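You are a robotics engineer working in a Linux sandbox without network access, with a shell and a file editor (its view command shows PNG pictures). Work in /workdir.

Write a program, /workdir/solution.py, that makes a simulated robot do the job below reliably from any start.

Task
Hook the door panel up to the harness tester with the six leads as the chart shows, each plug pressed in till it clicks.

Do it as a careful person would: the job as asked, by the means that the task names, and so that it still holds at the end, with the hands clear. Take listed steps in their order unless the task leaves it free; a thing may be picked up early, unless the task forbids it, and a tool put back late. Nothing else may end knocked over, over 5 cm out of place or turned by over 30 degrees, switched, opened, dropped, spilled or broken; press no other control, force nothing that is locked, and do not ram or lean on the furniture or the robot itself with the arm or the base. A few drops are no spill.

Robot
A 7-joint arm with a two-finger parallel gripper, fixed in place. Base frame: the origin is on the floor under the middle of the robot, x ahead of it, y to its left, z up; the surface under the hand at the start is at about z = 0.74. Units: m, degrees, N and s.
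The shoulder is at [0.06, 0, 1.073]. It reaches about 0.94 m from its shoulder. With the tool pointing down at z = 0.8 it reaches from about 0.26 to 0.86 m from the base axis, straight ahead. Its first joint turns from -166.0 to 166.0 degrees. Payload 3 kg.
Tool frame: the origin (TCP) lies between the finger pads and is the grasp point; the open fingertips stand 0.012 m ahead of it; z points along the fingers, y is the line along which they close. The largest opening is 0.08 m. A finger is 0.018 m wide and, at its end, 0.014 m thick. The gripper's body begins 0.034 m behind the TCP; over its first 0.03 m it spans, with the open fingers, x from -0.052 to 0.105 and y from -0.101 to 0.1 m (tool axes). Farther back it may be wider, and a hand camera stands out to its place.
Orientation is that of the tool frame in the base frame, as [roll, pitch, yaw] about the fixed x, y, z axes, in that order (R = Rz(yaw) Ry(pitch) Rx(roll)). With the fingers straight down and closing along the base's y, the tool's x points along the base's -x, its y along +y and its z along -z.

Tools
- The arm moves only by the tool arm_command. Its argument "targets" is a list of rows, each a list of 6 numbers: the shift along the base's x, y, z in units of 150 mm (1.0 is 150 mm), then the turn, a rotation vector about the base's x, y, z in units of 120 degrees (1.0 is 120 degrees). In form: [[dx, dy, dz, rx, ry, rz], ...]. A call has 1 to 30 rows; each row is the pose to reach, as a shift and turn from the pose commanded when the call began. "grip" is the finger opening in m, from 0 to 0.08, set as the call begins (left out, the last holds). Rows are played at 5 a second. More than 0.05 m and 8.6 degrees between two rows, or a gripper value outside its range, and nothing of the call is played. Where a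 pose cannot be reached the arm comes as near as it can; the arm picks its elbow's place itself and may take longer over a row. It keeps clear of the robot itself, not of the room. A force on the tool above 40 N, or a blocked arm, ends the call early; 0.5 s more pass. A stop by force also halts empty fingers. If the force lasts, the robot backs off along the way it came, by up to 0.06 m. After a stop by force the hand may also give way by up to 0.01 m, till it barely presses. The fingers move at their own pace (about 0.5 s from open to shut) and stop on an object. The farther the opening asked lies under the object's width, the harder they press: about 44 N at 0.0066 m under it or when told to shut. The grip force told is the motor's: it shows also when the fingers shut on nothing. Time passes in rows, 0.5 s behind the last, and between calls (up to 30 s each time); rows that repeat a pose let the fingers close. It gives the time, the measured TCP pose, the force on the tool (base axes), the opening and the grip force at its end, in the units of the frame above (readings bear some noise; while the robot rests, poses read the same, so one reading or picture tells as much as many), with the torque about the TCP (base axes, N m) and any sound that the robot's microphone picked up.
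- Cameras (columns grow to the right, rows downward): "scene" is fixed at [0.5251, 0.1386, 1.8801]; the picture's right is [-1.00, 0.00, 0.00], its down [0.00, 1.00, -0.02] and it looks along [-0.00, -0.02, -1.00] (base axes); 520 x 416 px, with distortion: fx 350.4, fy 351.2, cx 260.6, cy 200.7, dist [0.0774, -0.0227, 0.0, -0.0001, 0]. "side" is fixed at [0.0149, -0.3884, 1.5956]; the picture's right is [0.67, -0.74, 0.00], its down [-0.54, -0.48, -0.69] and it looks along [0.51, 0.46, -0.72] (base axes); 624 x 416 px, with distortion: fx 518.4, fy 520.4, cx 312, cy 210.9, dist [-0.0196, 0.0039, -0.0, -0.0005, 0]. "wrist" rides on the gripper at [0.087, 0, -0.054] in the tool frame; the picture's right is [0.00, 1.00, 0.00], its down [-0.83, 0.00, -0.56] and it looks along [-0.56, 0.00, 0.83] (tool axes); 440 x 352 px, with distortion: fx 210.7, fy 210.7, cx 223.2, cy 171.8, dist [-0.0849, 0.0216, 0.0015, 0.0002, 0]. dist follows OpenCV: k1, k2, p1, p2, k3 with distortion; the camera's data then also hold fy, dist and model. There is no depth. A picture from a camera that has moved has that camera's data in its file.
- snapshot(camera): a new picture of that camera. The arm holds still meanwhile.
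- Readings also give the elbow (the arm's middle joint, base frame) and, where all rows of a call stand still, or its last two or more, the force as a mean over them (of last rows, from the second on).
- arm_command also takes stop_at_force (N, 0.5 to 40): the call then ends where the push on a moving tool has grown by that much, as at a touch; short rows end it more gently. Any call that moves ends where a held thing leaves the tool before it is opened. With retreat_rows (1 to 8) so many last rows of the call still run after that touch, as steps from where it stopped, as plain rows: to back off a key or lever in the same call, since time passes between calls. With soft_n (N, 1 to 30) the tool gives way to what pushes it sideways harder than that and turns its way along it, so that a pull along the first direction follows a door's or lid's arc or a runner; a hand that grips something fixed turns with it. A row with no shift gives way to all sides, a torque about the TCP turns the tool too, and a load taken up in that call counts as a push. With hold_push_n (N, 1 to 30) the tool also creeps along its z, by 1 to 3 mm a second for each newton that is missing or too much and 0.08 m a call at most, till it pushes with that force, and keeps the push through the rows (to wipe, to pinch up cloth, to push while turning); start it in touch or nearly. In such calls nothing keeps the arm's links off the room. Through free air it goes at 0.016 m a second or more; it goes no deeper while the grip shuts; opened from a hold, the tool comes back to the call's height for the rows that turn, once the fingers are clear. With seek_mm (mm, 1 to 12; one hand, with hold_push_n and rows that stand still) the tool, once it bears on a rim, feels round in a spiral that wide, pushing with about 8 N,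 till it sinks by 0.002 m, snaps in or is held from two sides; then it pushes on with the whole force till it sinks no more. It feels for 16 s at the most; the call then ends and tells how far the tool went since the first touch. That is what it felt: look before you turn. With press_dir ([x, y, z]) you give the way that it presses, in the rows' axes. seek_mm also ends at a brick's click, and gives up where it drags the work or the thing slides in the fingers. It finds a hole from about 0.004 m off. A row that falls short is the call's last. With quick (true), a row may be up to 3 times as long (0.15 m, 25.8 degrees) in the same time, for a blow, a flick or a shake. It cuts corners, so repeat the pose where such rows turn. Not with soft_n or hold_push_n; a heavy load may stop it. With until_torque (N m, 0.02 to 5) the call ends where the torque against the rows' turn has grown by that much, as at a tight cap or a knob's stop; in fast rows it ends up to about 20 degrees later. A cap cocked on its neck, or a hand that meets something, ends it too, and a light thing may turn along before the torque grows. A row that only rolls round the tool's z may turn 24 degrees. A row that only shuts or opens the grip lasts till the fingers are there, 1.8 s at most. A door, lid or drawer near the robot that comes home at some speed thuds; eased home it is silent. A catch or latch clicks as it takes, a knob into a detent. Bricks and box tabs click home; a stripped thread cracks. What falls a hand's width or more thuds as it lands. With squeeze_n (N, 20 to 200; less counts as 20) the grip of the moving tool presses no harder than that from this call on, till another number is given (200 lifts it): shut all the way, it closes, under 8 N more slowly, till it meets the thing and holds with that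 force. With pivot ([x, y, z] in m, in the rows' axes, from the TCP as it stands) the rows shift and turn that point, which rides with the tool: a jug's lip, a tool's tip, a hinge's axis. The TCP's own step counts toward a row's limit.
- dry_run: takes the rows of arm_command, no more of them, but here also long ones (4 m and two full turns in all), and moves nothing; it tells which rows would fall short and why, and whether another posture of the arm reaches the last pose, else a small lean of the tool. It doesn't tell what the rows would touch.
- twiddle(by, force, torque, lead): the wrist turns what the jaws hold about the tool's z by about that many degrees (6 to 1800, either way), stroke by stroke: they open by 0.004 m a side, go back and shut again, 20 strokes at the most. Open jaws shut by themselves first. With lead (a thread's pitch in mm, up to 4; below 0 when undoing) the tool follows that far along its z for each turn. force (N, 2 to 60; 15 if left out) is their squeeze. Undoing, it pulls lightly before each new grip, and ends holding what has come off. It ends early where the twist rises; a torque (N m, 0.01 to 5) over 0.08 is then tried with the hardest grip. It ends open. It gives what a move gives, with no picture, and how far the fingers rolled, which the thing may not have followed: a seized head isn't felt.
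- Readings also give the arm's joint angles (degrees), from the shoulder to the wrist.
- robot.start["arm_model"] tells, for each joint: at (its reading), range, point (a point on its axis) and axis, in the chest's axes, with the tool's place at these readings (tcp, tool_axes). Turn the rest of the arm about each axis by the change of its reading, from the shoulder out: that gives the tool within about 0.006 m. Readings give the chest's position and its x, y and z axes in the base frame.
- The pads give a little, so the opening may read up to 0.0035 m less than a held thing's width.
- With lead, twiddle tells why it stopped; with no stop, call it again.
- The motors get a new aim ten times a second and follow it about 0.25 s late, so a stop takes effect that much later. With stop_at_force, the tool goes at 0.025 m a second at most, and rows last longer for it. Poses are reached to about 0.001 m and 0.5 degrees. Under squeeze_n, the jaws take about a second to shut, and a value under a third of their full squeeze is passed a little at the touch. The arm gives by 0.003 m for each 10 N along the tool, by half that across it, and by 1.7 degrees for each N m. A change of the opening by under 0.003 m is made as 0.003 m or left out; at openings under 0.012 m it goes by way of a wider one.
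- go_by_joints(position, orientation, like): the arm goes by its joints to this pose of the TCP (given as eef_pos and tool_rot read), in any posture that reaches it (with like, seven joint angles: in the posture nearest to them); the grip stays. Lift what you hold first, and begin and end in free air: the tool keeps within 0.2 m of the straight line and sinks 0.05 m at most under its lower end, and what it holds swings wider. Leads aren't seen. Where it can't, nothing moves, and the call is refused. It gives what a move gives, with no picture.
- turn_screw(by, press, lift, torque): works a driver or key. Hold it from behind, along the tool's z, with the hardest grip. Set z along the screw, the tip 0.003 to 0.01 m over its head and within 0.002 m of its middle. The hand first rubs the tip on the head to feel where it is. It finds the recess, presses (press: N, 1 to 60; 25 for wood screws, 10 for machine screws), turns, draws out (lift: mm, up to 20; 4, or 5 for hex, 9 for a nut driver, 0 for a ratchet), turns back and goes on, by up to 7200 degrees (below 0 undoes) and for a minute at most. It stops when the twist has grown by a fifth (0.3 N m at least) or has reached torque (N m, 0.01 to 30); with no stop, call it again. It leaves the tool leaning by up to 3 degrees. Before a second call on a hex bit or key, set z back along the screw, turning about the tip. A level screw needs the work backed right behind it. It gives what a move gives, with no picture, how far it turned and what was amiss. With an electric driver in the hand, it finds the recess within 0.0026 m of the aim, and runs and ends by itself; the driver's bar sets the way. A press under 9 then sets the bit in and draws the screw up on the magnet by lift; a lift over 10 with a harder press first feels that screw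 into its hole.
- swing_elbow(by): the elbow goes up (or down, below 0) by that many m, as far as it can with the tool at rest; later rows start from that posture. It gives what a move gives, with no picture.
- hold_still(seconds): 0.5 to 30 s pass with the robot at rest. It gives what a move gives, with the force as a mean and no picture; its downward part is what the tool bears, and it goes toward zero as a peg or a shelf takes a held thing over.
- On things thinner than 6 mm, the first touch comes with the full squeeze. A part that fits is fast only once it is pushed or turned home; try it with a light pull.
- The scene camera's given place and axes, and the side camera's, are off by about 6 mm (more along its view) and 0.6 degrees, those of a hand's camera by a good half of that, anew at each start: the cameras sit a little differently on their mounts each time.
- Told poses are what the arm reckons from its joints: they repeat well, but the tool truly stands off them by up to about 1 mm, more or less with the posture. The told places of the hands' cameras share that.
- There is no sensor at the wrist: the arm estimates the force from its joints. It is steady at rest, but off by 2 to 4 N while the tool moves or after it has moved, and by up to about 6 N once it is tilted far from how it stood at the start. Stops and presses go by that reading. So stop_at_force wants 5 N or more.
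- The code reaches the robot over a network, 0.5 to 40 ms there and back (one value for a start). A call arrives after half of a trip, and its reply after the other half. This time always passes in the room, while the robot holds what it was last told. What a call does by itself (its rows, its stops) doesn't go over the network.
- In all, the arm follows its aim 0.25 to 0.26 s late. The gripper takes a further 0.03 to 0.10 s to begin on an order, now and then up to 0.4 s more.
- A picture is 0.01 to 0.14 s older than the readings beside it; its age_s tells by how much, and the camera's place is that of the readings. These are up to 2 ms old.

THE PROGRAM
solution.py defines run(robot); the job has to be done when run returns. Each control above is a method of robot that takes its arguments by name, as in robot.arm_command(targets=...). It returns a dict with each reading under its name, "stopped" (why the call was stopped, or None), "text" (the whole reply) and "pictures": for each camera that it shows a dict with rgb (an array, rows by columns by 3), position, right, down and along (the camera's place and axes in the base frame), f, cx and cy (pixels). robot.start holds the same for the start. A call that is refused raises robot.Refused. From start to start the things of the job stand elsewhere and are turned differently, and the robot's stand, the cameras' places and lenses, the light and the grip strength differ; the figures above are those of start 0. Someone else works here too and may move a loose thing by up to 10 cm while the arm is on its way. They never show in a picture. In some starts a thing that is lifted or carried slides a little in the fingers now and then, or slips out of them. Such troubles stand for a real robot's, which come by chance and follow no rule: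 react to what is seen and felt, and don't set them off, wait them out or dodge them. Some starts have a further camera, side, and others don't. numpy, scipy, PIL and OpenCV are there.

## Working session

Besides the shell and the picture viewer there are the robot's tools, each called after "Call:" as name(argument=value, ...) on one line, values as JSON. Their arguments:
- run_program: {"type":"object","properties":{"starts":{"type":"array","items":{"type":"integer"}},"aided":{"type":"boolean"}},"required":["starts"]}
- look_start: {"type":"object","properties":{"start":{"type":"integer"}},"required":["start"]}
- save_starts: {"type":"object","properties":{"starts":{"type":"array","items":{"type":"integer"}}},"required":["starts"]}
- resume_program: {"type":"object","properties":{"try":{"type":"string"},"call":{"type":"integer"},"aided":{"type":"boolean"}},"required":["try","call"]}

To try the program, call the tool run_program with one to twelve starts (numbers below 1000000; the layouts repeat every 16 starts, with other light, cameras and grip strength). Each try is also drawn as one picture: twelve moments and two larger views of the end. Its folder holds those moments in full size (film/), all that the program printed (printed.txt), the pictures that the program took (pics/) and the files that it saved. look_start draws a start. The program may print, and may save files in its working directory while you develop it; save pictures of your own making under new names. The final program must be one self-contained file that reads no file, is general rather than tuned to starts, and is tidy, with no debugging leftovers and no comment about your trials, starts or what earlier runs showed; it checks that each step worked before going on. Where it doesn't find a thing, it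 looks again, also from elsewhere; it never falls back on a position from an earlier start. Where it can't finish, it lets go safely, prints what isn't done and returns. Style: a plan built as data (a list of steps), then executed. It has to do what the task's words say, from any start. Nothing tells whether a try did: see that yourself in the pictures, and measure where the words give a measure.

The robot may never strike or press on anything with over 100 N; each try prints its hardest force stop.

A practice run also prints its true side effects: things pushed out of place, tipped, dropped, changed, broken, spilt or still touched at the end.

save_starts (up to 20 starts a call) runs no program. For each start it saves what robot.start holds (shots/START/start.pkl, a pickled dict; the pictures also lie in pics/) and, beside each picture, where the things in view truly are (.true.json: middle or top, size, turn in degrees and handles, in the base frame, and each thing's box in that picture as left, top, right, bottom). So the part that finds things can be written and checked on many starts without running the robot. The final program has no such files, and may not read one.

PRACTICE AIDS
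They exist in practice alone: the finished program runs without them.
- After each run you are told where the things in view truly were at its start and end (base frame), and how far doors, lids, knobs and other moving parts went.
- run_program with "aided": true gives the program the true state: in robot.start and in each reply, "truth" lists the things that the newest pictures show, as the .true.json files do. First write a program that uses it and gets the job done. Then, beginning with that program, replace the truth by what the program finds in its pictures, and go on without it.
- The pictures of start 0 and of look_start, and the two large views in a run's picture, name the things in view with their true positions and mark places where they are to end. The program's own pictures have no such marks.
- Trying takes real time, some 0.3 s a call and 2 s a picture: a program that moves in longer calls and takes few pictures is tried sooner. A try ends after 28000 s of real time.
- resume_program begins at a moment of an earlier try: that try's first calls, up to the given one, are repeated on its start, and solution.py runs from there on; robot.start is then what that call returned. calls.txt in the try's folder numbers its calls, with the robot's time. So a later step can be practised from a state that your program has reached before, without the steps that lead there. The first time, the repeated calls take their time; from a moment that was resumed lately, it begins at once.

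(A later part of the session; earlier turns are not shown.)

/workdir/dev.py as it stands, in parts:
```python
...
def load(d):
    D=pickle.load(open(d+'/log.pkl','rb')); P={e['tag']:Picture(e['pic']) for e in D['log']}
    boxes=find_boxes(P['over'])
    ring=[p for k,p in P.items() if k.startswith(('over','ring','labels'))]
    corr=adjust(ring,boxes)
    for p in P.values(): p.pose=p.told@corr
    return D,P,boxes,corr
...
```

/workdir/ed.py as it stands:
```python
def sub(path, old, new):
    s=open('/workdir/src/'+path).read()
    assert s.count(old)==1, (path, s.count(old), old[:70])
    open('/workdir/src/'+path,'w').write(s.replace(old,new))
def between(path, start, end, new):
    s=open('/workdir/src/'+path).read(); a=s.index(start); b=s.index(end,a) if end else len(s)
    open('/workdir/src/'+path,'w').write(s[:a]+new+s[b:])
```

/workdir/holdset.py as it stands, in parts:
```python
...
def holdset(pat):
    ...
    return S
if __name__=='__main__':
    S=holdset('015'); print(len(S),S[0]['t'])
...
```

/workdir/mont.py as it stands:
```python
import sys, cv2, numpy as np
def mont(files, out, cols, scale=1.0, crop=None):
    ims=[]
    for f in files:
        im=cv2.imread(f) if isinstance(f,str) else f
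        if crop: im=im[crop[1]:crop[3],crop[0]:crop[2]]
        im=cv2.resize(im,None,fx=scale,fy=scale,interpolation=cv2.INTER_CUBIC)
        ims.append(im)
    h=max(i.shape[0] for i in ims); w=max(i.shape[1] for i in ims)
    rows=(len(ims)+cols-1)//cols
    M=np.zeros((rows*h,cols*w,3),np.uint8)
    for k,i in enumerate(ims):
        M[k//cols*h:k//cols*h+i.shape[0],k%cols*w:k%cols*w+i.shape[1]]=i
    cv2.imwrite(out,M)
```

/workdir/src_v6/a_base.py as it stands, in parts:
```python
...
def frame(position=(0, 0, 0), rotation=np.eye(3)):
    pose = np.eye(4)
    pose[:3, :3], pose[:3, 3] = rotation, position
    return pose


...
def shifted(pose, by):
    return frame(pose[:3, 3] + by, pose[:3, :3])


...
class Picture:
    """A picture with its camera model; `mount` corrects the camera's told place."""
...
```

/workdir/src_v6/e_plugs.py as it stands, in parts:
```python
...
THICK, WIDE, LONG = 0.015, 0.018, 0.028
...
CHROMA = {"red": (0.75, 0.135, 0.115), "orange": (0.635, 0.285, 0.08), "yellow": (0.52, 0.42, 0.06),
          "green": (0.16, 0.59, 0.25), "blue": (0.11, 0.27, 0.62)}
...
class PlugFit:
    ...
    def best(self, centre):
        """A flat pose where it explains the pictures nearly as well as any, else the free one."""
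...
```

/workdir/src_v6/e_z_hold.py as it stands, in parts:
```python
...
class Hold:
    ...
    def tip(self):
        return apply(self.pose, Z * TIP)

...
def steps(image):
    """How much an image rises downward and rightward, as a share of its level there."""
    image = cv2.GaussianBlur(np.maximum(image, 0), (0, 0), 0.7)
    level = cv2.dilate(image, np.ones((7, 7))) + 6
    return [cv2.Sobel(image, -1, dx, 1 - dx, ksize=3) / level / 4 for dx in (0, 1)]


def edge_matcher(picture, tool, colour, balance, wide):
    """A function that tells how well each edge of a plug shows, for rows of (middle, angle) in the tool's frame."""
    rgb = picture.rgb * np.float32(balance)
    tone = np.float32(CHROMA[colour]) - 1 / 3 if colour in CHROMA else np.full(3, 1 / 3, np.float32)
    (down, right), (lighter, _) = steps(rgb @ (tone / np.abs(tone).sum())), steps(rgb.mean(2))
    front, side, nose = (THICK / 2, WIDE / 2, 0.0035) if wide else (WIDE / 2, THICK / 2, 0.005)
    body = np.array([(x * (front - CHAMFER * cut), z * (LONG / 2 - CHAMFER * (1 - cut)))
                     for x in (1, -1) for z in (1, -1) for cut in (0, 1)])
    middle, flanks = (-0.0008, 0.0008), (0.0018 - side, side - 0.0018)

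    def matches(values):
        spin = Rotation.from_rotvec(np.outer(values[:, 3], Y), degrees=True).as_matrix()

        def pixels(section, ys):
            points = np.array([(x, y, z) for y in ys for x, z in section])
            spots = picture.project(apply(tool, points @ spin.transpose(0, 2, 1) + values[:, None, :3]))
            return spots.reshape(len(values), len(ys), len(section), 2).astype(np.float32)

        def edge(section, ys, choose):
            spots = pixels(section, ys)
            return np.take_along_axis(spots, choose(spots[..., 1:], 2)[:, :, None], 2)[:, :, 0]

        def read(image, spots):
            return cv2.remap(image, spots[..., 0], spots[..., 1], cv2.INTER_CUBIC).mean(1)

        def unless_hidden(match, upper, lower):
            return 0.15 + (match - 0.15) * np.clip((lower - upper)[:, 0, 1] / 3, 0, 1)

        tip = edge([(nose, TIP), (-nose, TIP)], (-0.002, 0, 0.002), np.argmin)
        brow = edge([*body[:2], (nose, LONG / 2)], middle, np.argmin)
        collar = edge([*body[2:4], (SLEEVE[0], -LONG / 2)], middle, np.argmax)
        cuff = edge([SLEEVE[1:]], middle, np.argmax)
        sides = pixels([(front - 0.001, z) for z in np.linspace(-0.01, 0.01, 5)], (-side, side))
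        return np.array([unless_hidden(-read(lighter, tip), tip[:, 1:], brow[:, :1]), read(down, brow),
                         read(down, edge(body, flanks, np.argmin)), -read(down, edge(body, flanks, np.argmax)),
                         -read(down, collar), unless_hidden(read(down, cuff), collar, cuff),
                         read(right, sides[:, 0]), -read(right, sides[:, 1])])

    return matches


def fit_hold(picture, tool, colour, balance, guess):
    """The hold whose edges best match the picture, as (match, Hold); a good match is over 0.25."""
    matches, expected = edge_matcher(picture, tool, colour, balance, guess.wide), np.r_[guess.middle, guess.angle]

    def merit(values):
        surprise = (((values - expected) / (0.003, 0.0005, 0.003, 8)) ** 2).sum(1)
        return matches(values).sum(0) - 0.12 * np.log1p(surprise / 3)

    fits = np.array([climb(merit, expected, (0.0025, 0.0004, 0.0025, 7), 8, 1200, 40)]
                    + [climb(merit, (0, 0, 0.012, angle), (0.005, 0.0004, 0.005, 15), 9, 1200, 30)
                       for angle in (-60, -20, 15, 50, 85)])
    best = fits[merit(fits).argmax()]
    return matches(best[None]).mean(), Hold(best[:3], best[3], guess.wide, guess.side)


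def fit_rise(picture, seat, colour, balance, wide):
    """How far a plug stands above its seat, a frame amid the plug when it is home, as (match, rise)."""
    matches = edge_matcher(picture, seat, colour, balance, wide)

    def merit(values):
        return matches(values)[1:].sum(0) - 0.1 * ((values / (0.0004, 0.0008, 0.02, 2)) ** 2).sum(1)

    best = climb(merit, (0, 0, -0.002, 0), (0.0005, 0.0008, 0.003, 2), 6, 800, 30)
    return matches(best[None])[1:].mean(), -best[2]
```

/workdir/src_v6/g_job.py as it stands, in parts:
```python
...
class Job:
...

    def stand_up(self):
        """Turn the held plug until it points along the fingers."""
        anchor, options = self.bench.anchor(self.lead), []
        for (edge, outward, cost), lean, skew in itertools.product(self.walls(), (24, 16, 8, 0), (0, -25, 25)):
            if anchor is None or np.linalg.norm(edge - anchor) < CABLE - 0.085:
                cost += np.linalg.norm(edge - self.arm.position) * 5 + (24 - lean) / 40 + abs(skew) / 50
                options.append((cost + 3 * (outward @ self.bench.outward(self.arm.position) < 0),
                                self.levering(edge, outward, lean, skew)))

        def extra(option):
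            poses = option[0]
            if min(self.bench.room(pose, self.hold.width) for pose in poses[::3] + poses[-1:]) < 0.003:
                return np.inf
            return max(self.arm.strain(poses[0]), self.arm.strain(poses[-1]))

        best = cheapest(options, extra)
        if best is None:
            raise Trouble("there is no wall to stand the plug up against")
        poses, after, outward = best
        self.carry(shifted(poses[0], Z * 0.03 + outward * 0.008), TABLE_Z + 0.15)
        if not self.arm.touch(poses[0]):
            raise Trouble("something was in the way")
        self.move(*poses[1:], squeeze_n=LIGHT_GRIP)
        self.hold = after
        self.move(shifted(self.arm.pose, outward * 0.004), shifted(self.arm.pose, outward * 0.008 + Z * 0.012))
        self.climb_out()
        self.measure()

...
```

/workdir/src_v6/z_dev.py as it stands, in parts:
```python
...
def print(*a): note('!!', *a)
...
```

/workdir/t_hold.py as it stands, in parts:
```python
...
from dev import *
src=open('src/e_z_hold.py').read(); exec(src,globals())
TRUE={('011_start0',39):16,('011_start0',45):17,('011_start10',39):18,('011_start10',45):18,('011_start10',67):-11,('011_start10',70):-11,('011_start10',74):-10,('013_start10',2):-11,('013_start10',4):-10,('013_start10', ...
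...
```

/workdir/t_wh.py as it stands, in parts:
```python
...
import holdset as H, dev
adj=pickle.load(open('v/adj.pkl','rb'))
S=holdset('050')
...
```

View /workdir/v/show.png

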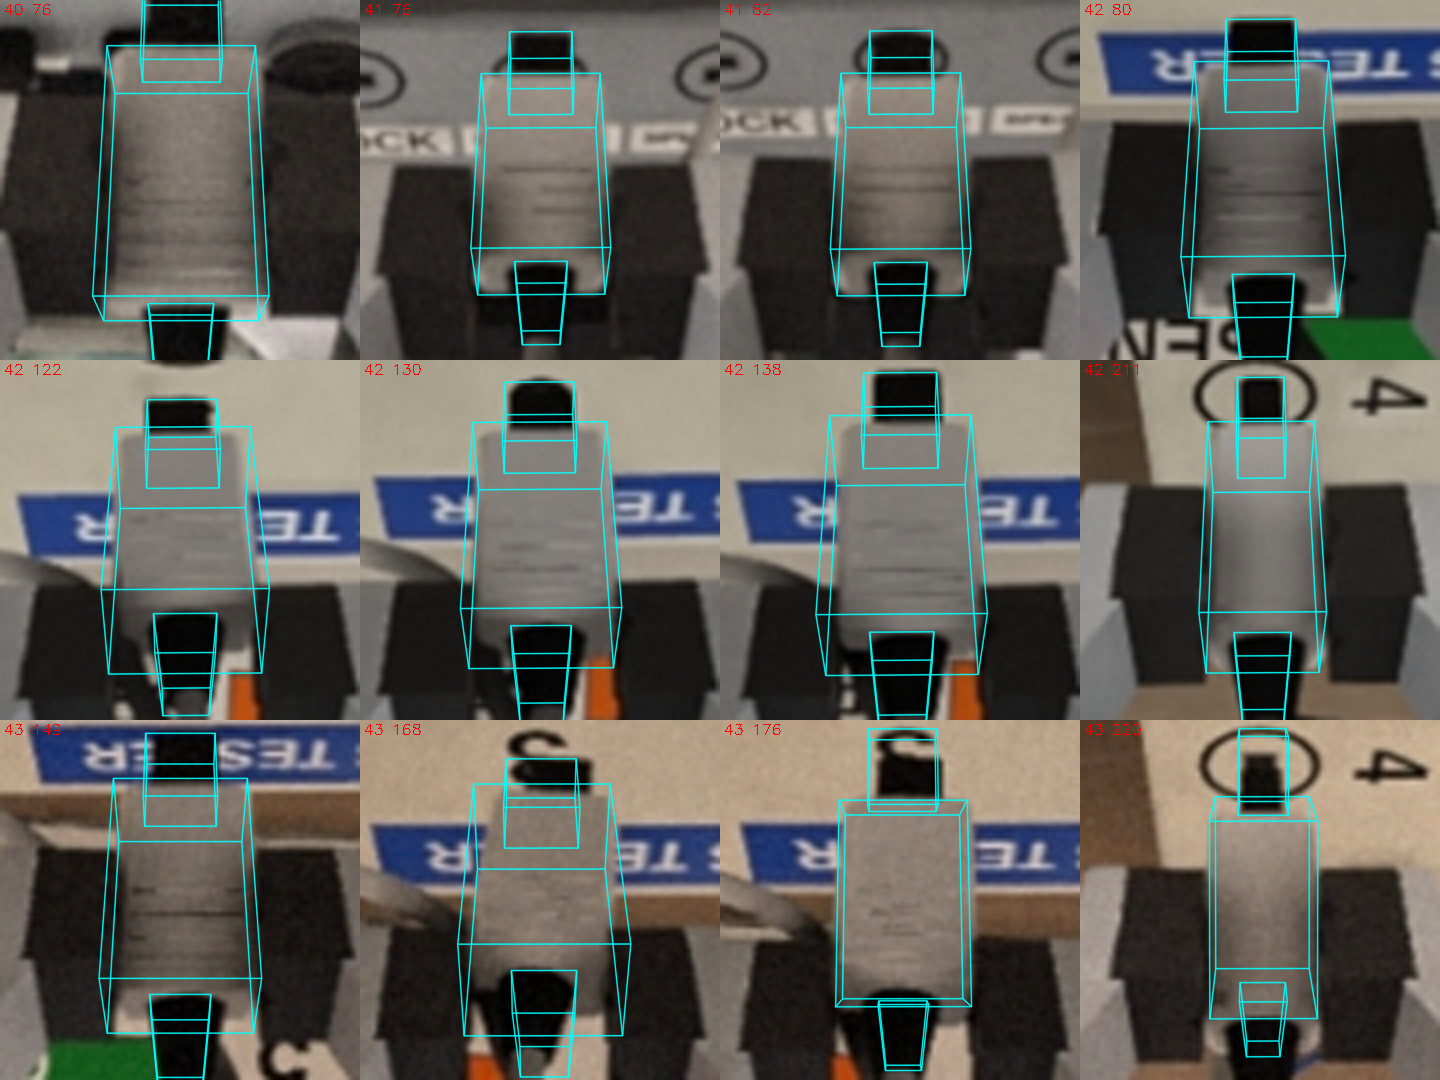

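```bash
cd /workdir; cat > t_wh2.py <<'E'
from holdset import *
import dev, os
if not os.path.exists('v/whset.pkl'):
    adj=pickle.load(open('v/adj.pkl','rb'))
    S=holdset('050')
    for s in S: s['pic'].pose=s['pic'].told@adj['runs/'+s['run']][0]
    S=[s for s in S if s['true'] and s['colour']=='white']
    pickle.dump(S,open('v/whset.pkl','wb'))
S=pickle.load(open('v/whset.pkl','rb'))
src=open('src/e_z_hold.py').read()
def variant(name,*reps):
    t=src
    for a,b in reps:
        assert a in t,a
        t=t.replace(a,b)
    G=dict(dev.__dict__); exec(t,G)
    out=[]
    for s in S:
        m,h=G['fit_hold'](s['pic'],s['tool'],'white',s['bal'],s['guess'])
        out.append((s['stack'],s['tool'][2,3]>0.868,m,np.linalg.norm((h.tip-s['true'].tip)[[0,2]])*1000,s['run'][-2:],s['n']))
    txt=name.ljust(14)
    for key,sel in (('pick',lambda o:o[0]=='pick'),('up',lambda o:o[0]=='stand_up'),('panel',lambda o:o[0]=='aim' and not o[1]),('tester',lambda o:o[0]=='aim' and o[1])):
        e=np.array([o[3] for o in out if sel(o)]); m=np.array([o[2] for o in out if sel(o)])
        txt+=' | %s n%d med %.1f >4:%d >8:%d m %.2f/%.2f'%(key,len(e),np.median(e),(e>4).sum(),(e>8).sum(),np.median(m),m.min())
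    print(txt,flush=True); return out
if __name__=='__main__':
    variant('base')
    ABS=[("read(down, edge(body, flanks, np.argmin)), -read(down, edge(body, flanks, np.argmax)),","read(np.abs(down), edge(body, flanks, np.argmin)), read(np.abs(down), edge(body, flanks, np.argmax)),"),
         ("read(right, sides[:, 0]), -read(right, sides[:, 1])]","read(np.abs(right), sides[:, 0]), read(np.abs(right), sides[:, 1])]")]
    variant('abs',*ABS)
    variant('abs sides',ABS[1])
    NOSE=[("        return np.array([unless_hidden(-read(lighter","        cheeks = pixels([(nose, z) for z in (0.019, 0.021, 0.023)], (-0.0085 + nose, 0.0085 - nose))\n        return np.array([unless_hidden(-read(lighter"),
          ("(down, right), (lighter, _)","(down, right), (lighter, brighter)"),
          ("sides[:, 1])]","sides[:, 1]), -read(brighter, cheeks[:, 0]), read(brighter, cheeks[:, 1])]")]
    variant('nose',*NOSE)
    variant('abs+nose',*ABS,*NOSE)
    variant('abs sides+nose',ABS[1],*NOSE)
    variant('prior',("0.12 * np.log1p","0.3 * np.log1p"))
E
time python t_wh2.py
```

```text
base           | pick n31 med 2.3 >4:9 >8:0 m 0.36/0.27 | up n31 med 0.9 >4:0 >8:0 m 0.32/0.28 | panel n14 med 1.3 >4:4 >8:1 m 0.36/0.29 | tester n32 med 4.7 >4:19 >8:8 m 0.29/0.23
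abs            | pick n31 med 2.4 >4:8 >8:0 m 0.36/0.30 | up n31 med 1.4 >4:2 >8:0 m 0.33/0.28 | panel n14 med 1.4 >4:3 >8:1 m 0.37/0.30 | tester n32 med 2.6 >4:12 >8:3 m 0.32/0.27
abs sides      | pick n31 med 2.4 >4:9 >8:0 m 0.36/0.28 | up n31 med 1.2 >4:2 >8:0 m 0.32/0.28 | panel n14 med 1.8 >4:4 >8:1 m 0.36/0.30 | tester n32 med 3.6 >4:16 >8:4 m 0.30/0.26
nose           | pick n31 med 2.3 >4:8 >8:0 m 0.39/0.31 | up n31 med 0.9 >4:0 >8:0 m 0.36/0.31 | panel n14 med 1.4 >4:3 >8:1 m 0.37/0.31 | tester n32 med 3.9 >4:14 >8:4 m 0.32/0.25
abs+nose       | pick n31 med 2.1 >4:7 >8:0 m 0.39/0.34 | up n31 med 1.1 >4:1 >8:0 m 0.37/0.31 | panel n14 med 1.4 >4:3 >8:1 m 0.39/0.33 | tester n32 med 1.6 >4:8 >8:1 m 0.35/0.28
abs sides+nose | pick n31 med 2.1 >4:7 >8:0 m 0.39/0.31 | up n31 med 0.9 >4:0 >8:0 m 0.36/0.31 | panel n14 med 1.8 >4:4 >8:1 m 0.38/0.32 | tester n32 med 3.7 >4:14 >8:4 m 0.34/0.26
prior          | pick n31 med 2.0 >4:8 >8:0 m 0.36/0.27 | up n31 med 0.9 >4:0 >8:0 m 0.32/0.28 | panel n14 med 1.4 >4:3 >8:1 m 0.35/0.27 | tester n32 med 2.7 >4:10 >8:2 m 0.27/0.21
real	4m41.654s
user	4m40.309s
sys	0m1.424s
```

```bash
cd /workdir; cat > t_wh3.py <<'E'
from t_wh2 import *
ABS=[("read(down, edge(body, flanks, np.argmin)), -read(down, edge(body, flanks, np.argmax)),","read(AD, edge(body, flanks, np.argmin)), read(AD, edge(body, flanks, np.argmax)),"),
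     ("read(right, sides[:, 0]), -read(right, sides[:, 1])]","read(AR, sides[:, 0]), read(AR, sides[:, 1])]")]
G1=("    front, side, nose =","    AD, AR = np.abs(down), np.abs(right)\n    front, side, nose =")
G2=("    front, side, nose =","    AD, AR = (np.abs(x).max(2) for x in steps(rgb))\n    front, side, nose =")
G3=("    front, side, nose =","    AD, AR = np.maximum(down, -0.7*down), np.abs(right)\n    front, side, nose =")
NOSE=[("        return np.array([unless_hidden(-read(lighter","        cheeks = pixels([(nose, z) for z in (0.019, 0.021, 0.023)], (-0.0085 + nose, 0.0085 - nose))\n        return np.array([unless_hidden(-read(lighter"),
      ("(down, right), (lighter, _)","(down, right), (lighter, brighter)"),
      ("sides[:, 1])]","sides[:, 1]), -read(brighter, cheeks[:, 0]), read(brighter, cheeks[:, 1])]")]
P=lambda w:("0.12 * np.log1p","%s * np.log1p"%w)
for a in sys.argv[1:]:
    o=variant(a,*ABS,*NOSE,*eval(a))
    print('    ',[(x[4],x[5],round(x[3])) for x in o if x[0]!='pick' and x[3]>4])
E
(python t_wh3.py "G1,P(0.25)" "G1,P(0.4)" > v/a.txt &) ; python t_wh3.py "G2,P(0.12)" "G2,P(0.25)" "G2,P(0.4)"; cat v/a.txt
```

```text
G2,P(0.12)     | pick n31 med 2.1 >4:7 >8:0 m 0.40/0.35 | up n31 med 1.1 >4:1 >8:0 m 0.38/0.33 | panel n14 med 1.4 >4:3 >8:1 m 0.41/0.33 | tester n32 med 1.6 >4:9 >8:1 m 0.36/0.28
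     [('42', 80, 5), ('42', 122, 6), ('42', 130, 4), ('42', 138, 8), ('43', 110, 6), ('43', 168, 14), ('45', 74, 5), ('46', 46, 5), ('47', 45, 9), ('47', 88, 4), ('49', 77, 5), ('50', 39, 5), ('50', 104, 4)]
G2,P(0.25)     | pick n31 med 2.0 >4:5 >8:0 m 0.40/0.35 | up n31 med 0.9 >4:0 >8:0 m 0.38/0.33 | panel n14 med 1.3 >4:3 >8:1 m 0.41/0.33 | tester n32 med 1.8 >4:5 >8:1 m 0.36/0.28
     [('42', 80, 5), ('42', 122, 7), ('42', 138, 8), ('43', 110, 6), ('45', 74, 4), ('46', 46, 5), ('47', 45, 9), ('49', 77, 5)]
G2,P(0.4)      | pick n31 med 1.9 >4:4 >8:0 m 0.40/0.35 | up n31 med 0.9 >4:0 >8:0 m 0.38/0.33 | panel n14 med 1.4 >4:3 >8:1 m 0.41/0.33 | tester n32 med 1.5 >4:6 >8:1 m 0.36/0.27
     [('42', 80, 4), ('42', 122, 6), ('42', 130, 4), ('42', 138, 8), ('43', 110, 6), ('43', 168, 6), ('45', 74, 4), ('46', 46, 5), ('47', 45, 9)]
G1,P(0.25)     | pick n31 med 2.1 >4:7 >8:0 m 0.39/0.34 | up n31 med 1.0 >4:0 >8:0 m 0.36/0.31 | panel n14 med 1.4 >4:3 >8:1 m 0.39/0.32 | tester n32 med 1.8 >4:7 >8:0 m 0.35/0.27
     [('42', 80, 5), ('42', 122, 7), ('42', 130, 4), ('42', 138, 6), ('43', 110, 6), ('43', 168, 8), ('45', 74, 4), ('46', 46, 5), ('47', 45, 9), ('49', 77, 5)]
G1,P(0.4)      | pick n31 med 2.0 >4:5 >8:0 m 0.39/0.34 | up n31 med 1.0 >4:0 >8:0 m 0.36/0.31 | panel n14 med 1.3 >4:3 >8:1 m 0.39/0.32 | tester n32 med 1.7 >4:4 >8:1 m 0.35/0.27
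     [('42', 80, 4), ('42', 122, 7), ('42', 138, 8), ('43', 110, 6), ('43', 168, 7), ('46', 46, 5), ('47', 45, 9)]
```

```bash
cd /workdir; cat > e1.py <<'E'
from ed import *
sub('e_z_hold.py','''    """A function that tells how well each edge of a plug shows, for rows of (middle, angle) in the tool's frame."""
    rgb = picture.rgb * np.float32(balance)
    tone = np.float32(CHROMA[colour]) - 1 / 3 if colour in CHROMA else np.full(3, 1 / 3, np.float32)
    (down, right), (lighter, _) = steps(rgb @ (tone / np.abs(tone).sum())), steps(rgb.mean(2))
''','''    """A function that tells how well each edge of a plug shows, the nose's three first,
    for rows of (middle, angle) in the tool's frame."""
    rgb = picture.rgb * np.float32(balance)
    lighter, brighter = steps(rgb.mean(2))
    if colour in CHROMA:
        tone = np.float32(CHROMA[colour]) - 1 / 3
        down, rightward = steps(rgb @ (tone / np.abs(tone).sum()))
        top, bottom, left, right = down, -down, rightward, -rightward
    else:                                                       # white may be darker than what is behind it
        top, left = (np.abs(change).max(2) for change in steps(rgb))
        down, bottom, right = lighter, top, left
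''')
sub('e_z_hold.py','''    front, side, nose = (THICK / 2, WIDE / 2, 0.0035) if wide else (WIDE / 2, THICK / 2, 0.005)
''','''    front, side, nose, cheek = (THICK / 2, WIDE / 2, 0.0035, 0.005) if wide else (WIDE / 2, THICK / 2, 0.005, 0.0035)
''')
between('e_z_hold.py','''        return np.array([unless_hidden(-read(lighter, tip)''','''    return matches
''','''        cheeks = pixels([(nose, z) for z in (0.019, 0.021, 0.023)], (-cheek, cheek))
        return np.array([unless_hidden(-read(lighter, tip), tip[:, 1:], brow[:, :1]),
                         -read(brighter, cheeks[:, 0]), read(brighter, cheeks[:, 1]), read(down, brow),
                         read(top, edge(body, flanks, np.argmin)), read(bottom, edge(body, flanks, np.argmax)),
                         -read(down, collar), unless_hidden(read(down, cuff), collar, cuff),
                         read(left, sides[:, 0]), read(right, sides[:, 1])])

''')
sub('e_z_hold.py','0.12 * np.log1p','0.3 * np.log1p')
sub('e_z_hold.py','matches(values)[1:]','matches(values)[3:]')
sub('e_z_hold.py','matches(best[None])[1:]','matches(best[None])[3:]')
E
cat ed.py; python e1.py; sed -n 40,100p src/e_z_hold.py
```

```text
def sub(path, old, new):
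    s=open('/workdir/src/'+path).read()
    assert s.count(old)==1, (path, s.count(old), old[:70])
    open('/workdir/src/'+path,'w').write(s.replace(old,new))
def between(path, start, end, new):
    s=open('/workdir/src/'+path).read(); a=s.index(start); b=s.index(end,a) if end else len(s)
    open('/workdir/src/'+path,'w').write(s[:a]+new+s[b:])
    return [cv2.Sobel(image, -1, dx, 1 - dx, ksize=3) / level / 4 for dx in (0, 1)]


def edge_matcher(picture, tool, colour, balance, wide):
    """A function that tells how well each edge of a plug shows, the nose's three first,
    for rows of (middle, angle) in the tool's frame."""
    rgb = picture.rgb * np.float32(balance)
    lighter, brighter = steps(rgb.mean(2))
    if colour in CHROMA:
        tone = np.float32(CHROMA[colour]) - 1 / 3
        down, rightward = steps(rgb @ (tone / np.abs(tone).sum()))
        top, bottom, left, right = down, -down, rightward, -rightward
    else:                                                       # white may be darker than what is behind it
        top, left = (np.abs(change).max(2) for change in steps(rgb))
        down, bottom, right = lighter, top, left
    front, side, nose, cheek = (THICK / 2, WIDE / 2, 0.0035, 0.005) if wide else (WIDE / 2, THICK / 2, 0.005, 0.0035)
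    body = np.array([(x * (front - CHAMFER * cut), z * (LONG / 2 - CHAMFER * (1 - cut)))
                     for x in (1, -1) for z in (1, -1) for cut in (0, 1)])
    middle, flanks = (-0.0008, 0.0008), (0.0018 - side, side - 0.0018)

    def matches(values):
        spin = Rotation.from_rotvec(np.outer(values[:, 3], Y), degrees=True).as_matrix()

        def pixels(section, ys):
            points = np.array([(x, y, z) for y in ys for x, z in section])
            spots = picture.project(apply(tool, points @ spin.transpose(0, 2, 1) + values[:, None, :3]))
            return spots.reshape(len(values), len(ys), len(section), 2).astype(np.float32)

        def edge(section, ys, choose):
            spots = pixels(section, ys)
            return np.take_along_axis(spots, choose(spots[..., 1:], 2)[:, :, None], 2)[:, :, 0]

        def read(image, spots):
            return cv2.remap(image, spots[..., 0], spots[..., 1], cv2.INTER_CUBIC).mean(1)

        def unless_hidden(match, upper, lower):
            return 0.15 + (match - 0.15) * np.clip((lower - upper)[:, 0, 1] / 3, 0, 1)

        tip = edge([(nose, TIP), (-nose, TIP)], (-0.002, 0, 0.002), np.argmin)
        brow = edge([*body[:2], (nose, LONG / 2)], middle, np.argmin)
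        collar = edge([*body[2:4], (SLEEVE[0], -LONG / 2)], middle, np.argmax)
        cuff = edge([SLEEVE[1:]], middle, np.argmax)
        sides = pixels([(front - 0.001, z) for z in np.linspace(-0.01, 0.01, 5)], (-side, side))
        cheeks = pixels([(nose, z) for z in (0.019, 0.021, 0.023)], (-cheek, cheek))
        return np.array([unless_hidden(-read(lighter, tip), tip[:, 1:], brow[:, :1]),
                         -read(brighter, cheeks[:, 0]), read(brighter, cheeks[:, 1]), read(down, brow),
                         read(top, edge(body, flanks, np.argmin)), read(bottom, edge(body, flanks, np.argmax)),
                         -read(down, collar), unless_hidden(read(down, cuff), collar, cuff),
                         read(left, sides[:, 0]), read(right, sides[:, 1])])

    return matches


def fit_hold(picture, tool, colour, balance, guess):
    """The hold whose edges best match the picture, as (match, Hold); a good match is over 0.25."""
    matches, expected = edge_matcher(picture, tool, colour, balance, guess.wide), np.r_[guess.middle, guess.angle]

    def merit(values):
        surprise = (((values - expected) / (0.003, 0.0005, 0.003, 8)) ** 2).sum(1)
        return matches(values).sum(0) - 0.3 * np.log1p(surprise / 3)
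```

```bash
cd /workdir; cat > t_wh4.py <<'E'
from holdset import *
import dev, os
adj=pickle.load(open('v/adj.pkl','rb'))
S=holdset('050')
for s in S: s['pic'].pose=s['pic'].told@adj['runs/'+s['run']][0]
S=[s for s in S if s['true'] and s['colour']!='white']
S=[s for i,s in enumerate(S) if i%2==0 or s['guess'].angle<0 or abs(s['est'].angle-s['guess'].angle)>20]
G=dict(dev.__dict__)
if sys.argv[1]=='old': exec(open('src_v6/e_z_hold.py').read(),G)
out=[]
for s in S:
    m,h=G['fit_hold'](s['pic'],s['tool'],s['colour'],s['bal'],s['guess'])
    out.append((s['stack'],s['guess'].angle,m,np.linalg.norm((h.tip-s['true'].tip)[[0,2]])*1000,s['run'][-2:],s['n'],h.angle,s['true'].angle))
for key,sel in (('pick',lambda o:o[0]=='pick' and o[1]>0),('up',lambda o:o[0]=='stand_up' and o[1]>0),('aim',lambda o:o[0]=='aim' and o[1]>0),('neg',lambda o:o[0]!='pick' and o[1]<=0)):
    e=np.array([o[3] for o in out if sel(o)]); m=np.array([o[2] for o in out if sel(o)])
    print(sys.argv[1],'%s n%d med %.1f >4:%d >8:%d m %.2f/%.2f/%.2f'%(key,len(e),np.median(e),(e>4).sum(),(e>8).sum(),np.median(m),np.percentile(m,5),m.min()),[(o[4],o[5],round(o[3]),round(o[2],2),round(o[6]),round(o[7])) for o in out if sel(o) and o[3]>6])
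E
(python t_wh4.py old > v/a.txt &); python t_wh4.py new; sleep 5; cat v/a.txt
```

```text
new pick n51 med 1.9 >4:3 >8:1 m 0.38/0.30/0.28 [('43', 563, 8, np.float32(0.38), 45, 73)]
new up n54 med 1.1 >4:3 >8:0 m 0.38/0.33/0.30 [('46', 395, 7, np.float32(0.32), 85, 89)]
new aim n87 med 1.1 >4:0 >8:0 m 0.37/0.25/0.12 []
new neg n17 med 2.0 >4:4 >8:3 m 0.28/0.25/0.24 [('45', 222, 48, np.float32(0.24), 117, -55), ('45', 225, 47, np.float32(0.28), 117, -55), ('46', 276, 50, np.float32(0.27), 103, -78)]
old pick n51 med 2.1 >4:9 >8:1 m 0.34/0.29/0.26 [('43', 563, 8, np.float32(0.36), 45, 73), ('49', 253, 6, np.float32(0.29), 86, 90)]
old up n54 med 1.1 >4:2 >8:0 m 0.34/0.30/0.28 [('46', 395, 8, np.float32(0.33), 84, 89), ('46', 582, 7, np.float32(0.36), 82, 87)]
old aim n87 med 1.1 >4:2 >8:2 m 0.35/0.28/0.16 [('41', 774, 15, np.float32(0.29), 18, 14), ('47', 410, 18, np.float32(0.17), -13, 20)]
old neg n17 med 2.5 >4:6 >8:3 m 0.32/0.25/0.24 [('45', 222, 49, np.float32(0.26), 120, -55), ('45', 225, 48, np.float32(0.31), 119, -55), ('46', 276, 47, np.float32(0.29), 101, -78), ('49', 225, 7, np.float32(0.24), -14, -10)]
```

```bash
cd /workdir; cat > t_rise2.py <<'E'
from dev import *
import dev,re
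adj=pickle.load(open('v/adj.pkl','rb'))
for d in sorted(glob.glob('runs/050_start*')):
    D=pickle.load(open(d+'/log.pkl','rb')); L=D['log']; out=[]
    dz=adj[d][1][0][2]-D['bench'][0][2]
    for i,e in enumerate(L):
        if e['kind']=='rise':
            q=[x for x in L[:i] if x['kind']=='pic'][-1]; p=Picture(q['pic'],adj[d][0])
            m,r=fit_rise(p,shifted(e['seat'],Z*dz),e['colour'],D['balance'],e['wide'])
            t=[u['centre'][2] for u in q['truth'] or [] if u['name']==e['colour']+' plug' and np.linalg.norm(np.array(u['centre'])-e['seat'][:3,3])<0.02]
            t=round((t[0]-(0.809 if t[0]>0.8 else 0.783))*1000) if t else '?'
            if e['colour']=='white' or abs(r)>0.0006 or m<0.22: out.append('%s%s@%d %.2f %.1f (%.2f %.1f) %s'%(e['colour'][0],'T' if e['seat'][2,3]>0.8 else 'P',q['n'],m,r*1000,e['fit'][0],e['fit'][1]*1000,t))
    print(d[-2:],' | '.join(out))
E
python t_rise2.py
```

```text
40 wP@50 0.30 -0.0 (0.24 -0.1) 0 | wT@81 0.20 -0.1 (0.14 -0.1) 0 | oP@598 0.20 0.3 (0.21 0.4) 0
41 wP@50 0.27 0.0 (0.25 0.1) 0 | bP@389 0.28 0.8 (0.28 0.9) ? | yP@709 0.22 0.1 (0.22 0.3) 0
42 wP@51 0.32 -0.2 (0.29 0.0) 0 | wT@85 0.29 0.4 (0.17 0.3) 0 | wT@217 0.22 -0.0 (0.17 0.5) 0 | rT@394 0.32 1.4 (0.32 1.3) 0 | rT@410 0.30 -0.6 (0.31 -0.3) 0
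43 wT@154 0.25 -0.2 (0.15 0.1) 0 | yP@652 0.34 0.6 (0.34 0.5) 0
44 wP@106 0.25 -0.2 (0.22 -0.2) 0 | wT@137 0.29 -0.1 (0.23 -0.1) 0
45 wP@50 0.30 0.3 (0.29 0.4) 0 | wT@79 0.25 -0.3 (0.16 0.0) 0 | rT@281 0.10 1.0 (0.11 1.2) 0
46 wP@51 0.29 0.1 (0.22 -0.0) 0 | wT@143 0.28 1.5 (0.18 0.8) 0
47 wP@50 0.20 -0.3 (0.17 -0.1) 0 | rP@351 0.35 -0.7 (0.36 -0.5) 0 | rT@382 0.32 1.0 (0.32 1.0) 0 | oT@706 0.30 -1.2 (0.30 -0.9) 0
48 wP@51 0.28 -0.6 (0.20 -0.7) 0 | wT@83 0.28 -0.6 (0.20 -0.5) 0 | bT@165 0.32 -0.9 (0.32 -0.8) ? | yP@645 0.36 1.5 (0.36 1.4) 0 | oP@746 0.29 3.3 (0.29 3.3) 2
49 wP@51 0.33 -0.4 (0.28 -0.3) 0
50 wP@50 0.28 -0.0 (0.21 0.5) 0 | wT@264 0.29 0.1 (0.20 0.5) 0 | rP@424 0.35 0.7 (0.35 1.2) 0 | rP@440 0.35 1.4 (0.34 1.9) 0 | rP@456 0.34 1.0 (0.34 1.4) 0 | rT@581 0.34 0.8 (0.33 1.2) 0 | gP@665 0.27 0.6 (0.27 1.3) 0 | gP@686 0.28 1.0 (0.27 1.5) 0 | gP@702 0.23 2.0 (0.22 2.4) 0 | yT@1103 0.14 5.6 (0.14 6.1) 0 | oP@1299 0.10 6.4 (0.10 6.9) 0
51 wP@51 0.26 -0.0 (0.19 0.1) 0 | wP@67 0.27 -0.4 (0.25 -0.1) 0 | wT@119 0.21 -0.1 (0.16 0.3) 0 | wT@147 0.26 0.2 (0.16 0.3) 0 | rT@303 0.29 1.9 (0.29 1.9) 0
```

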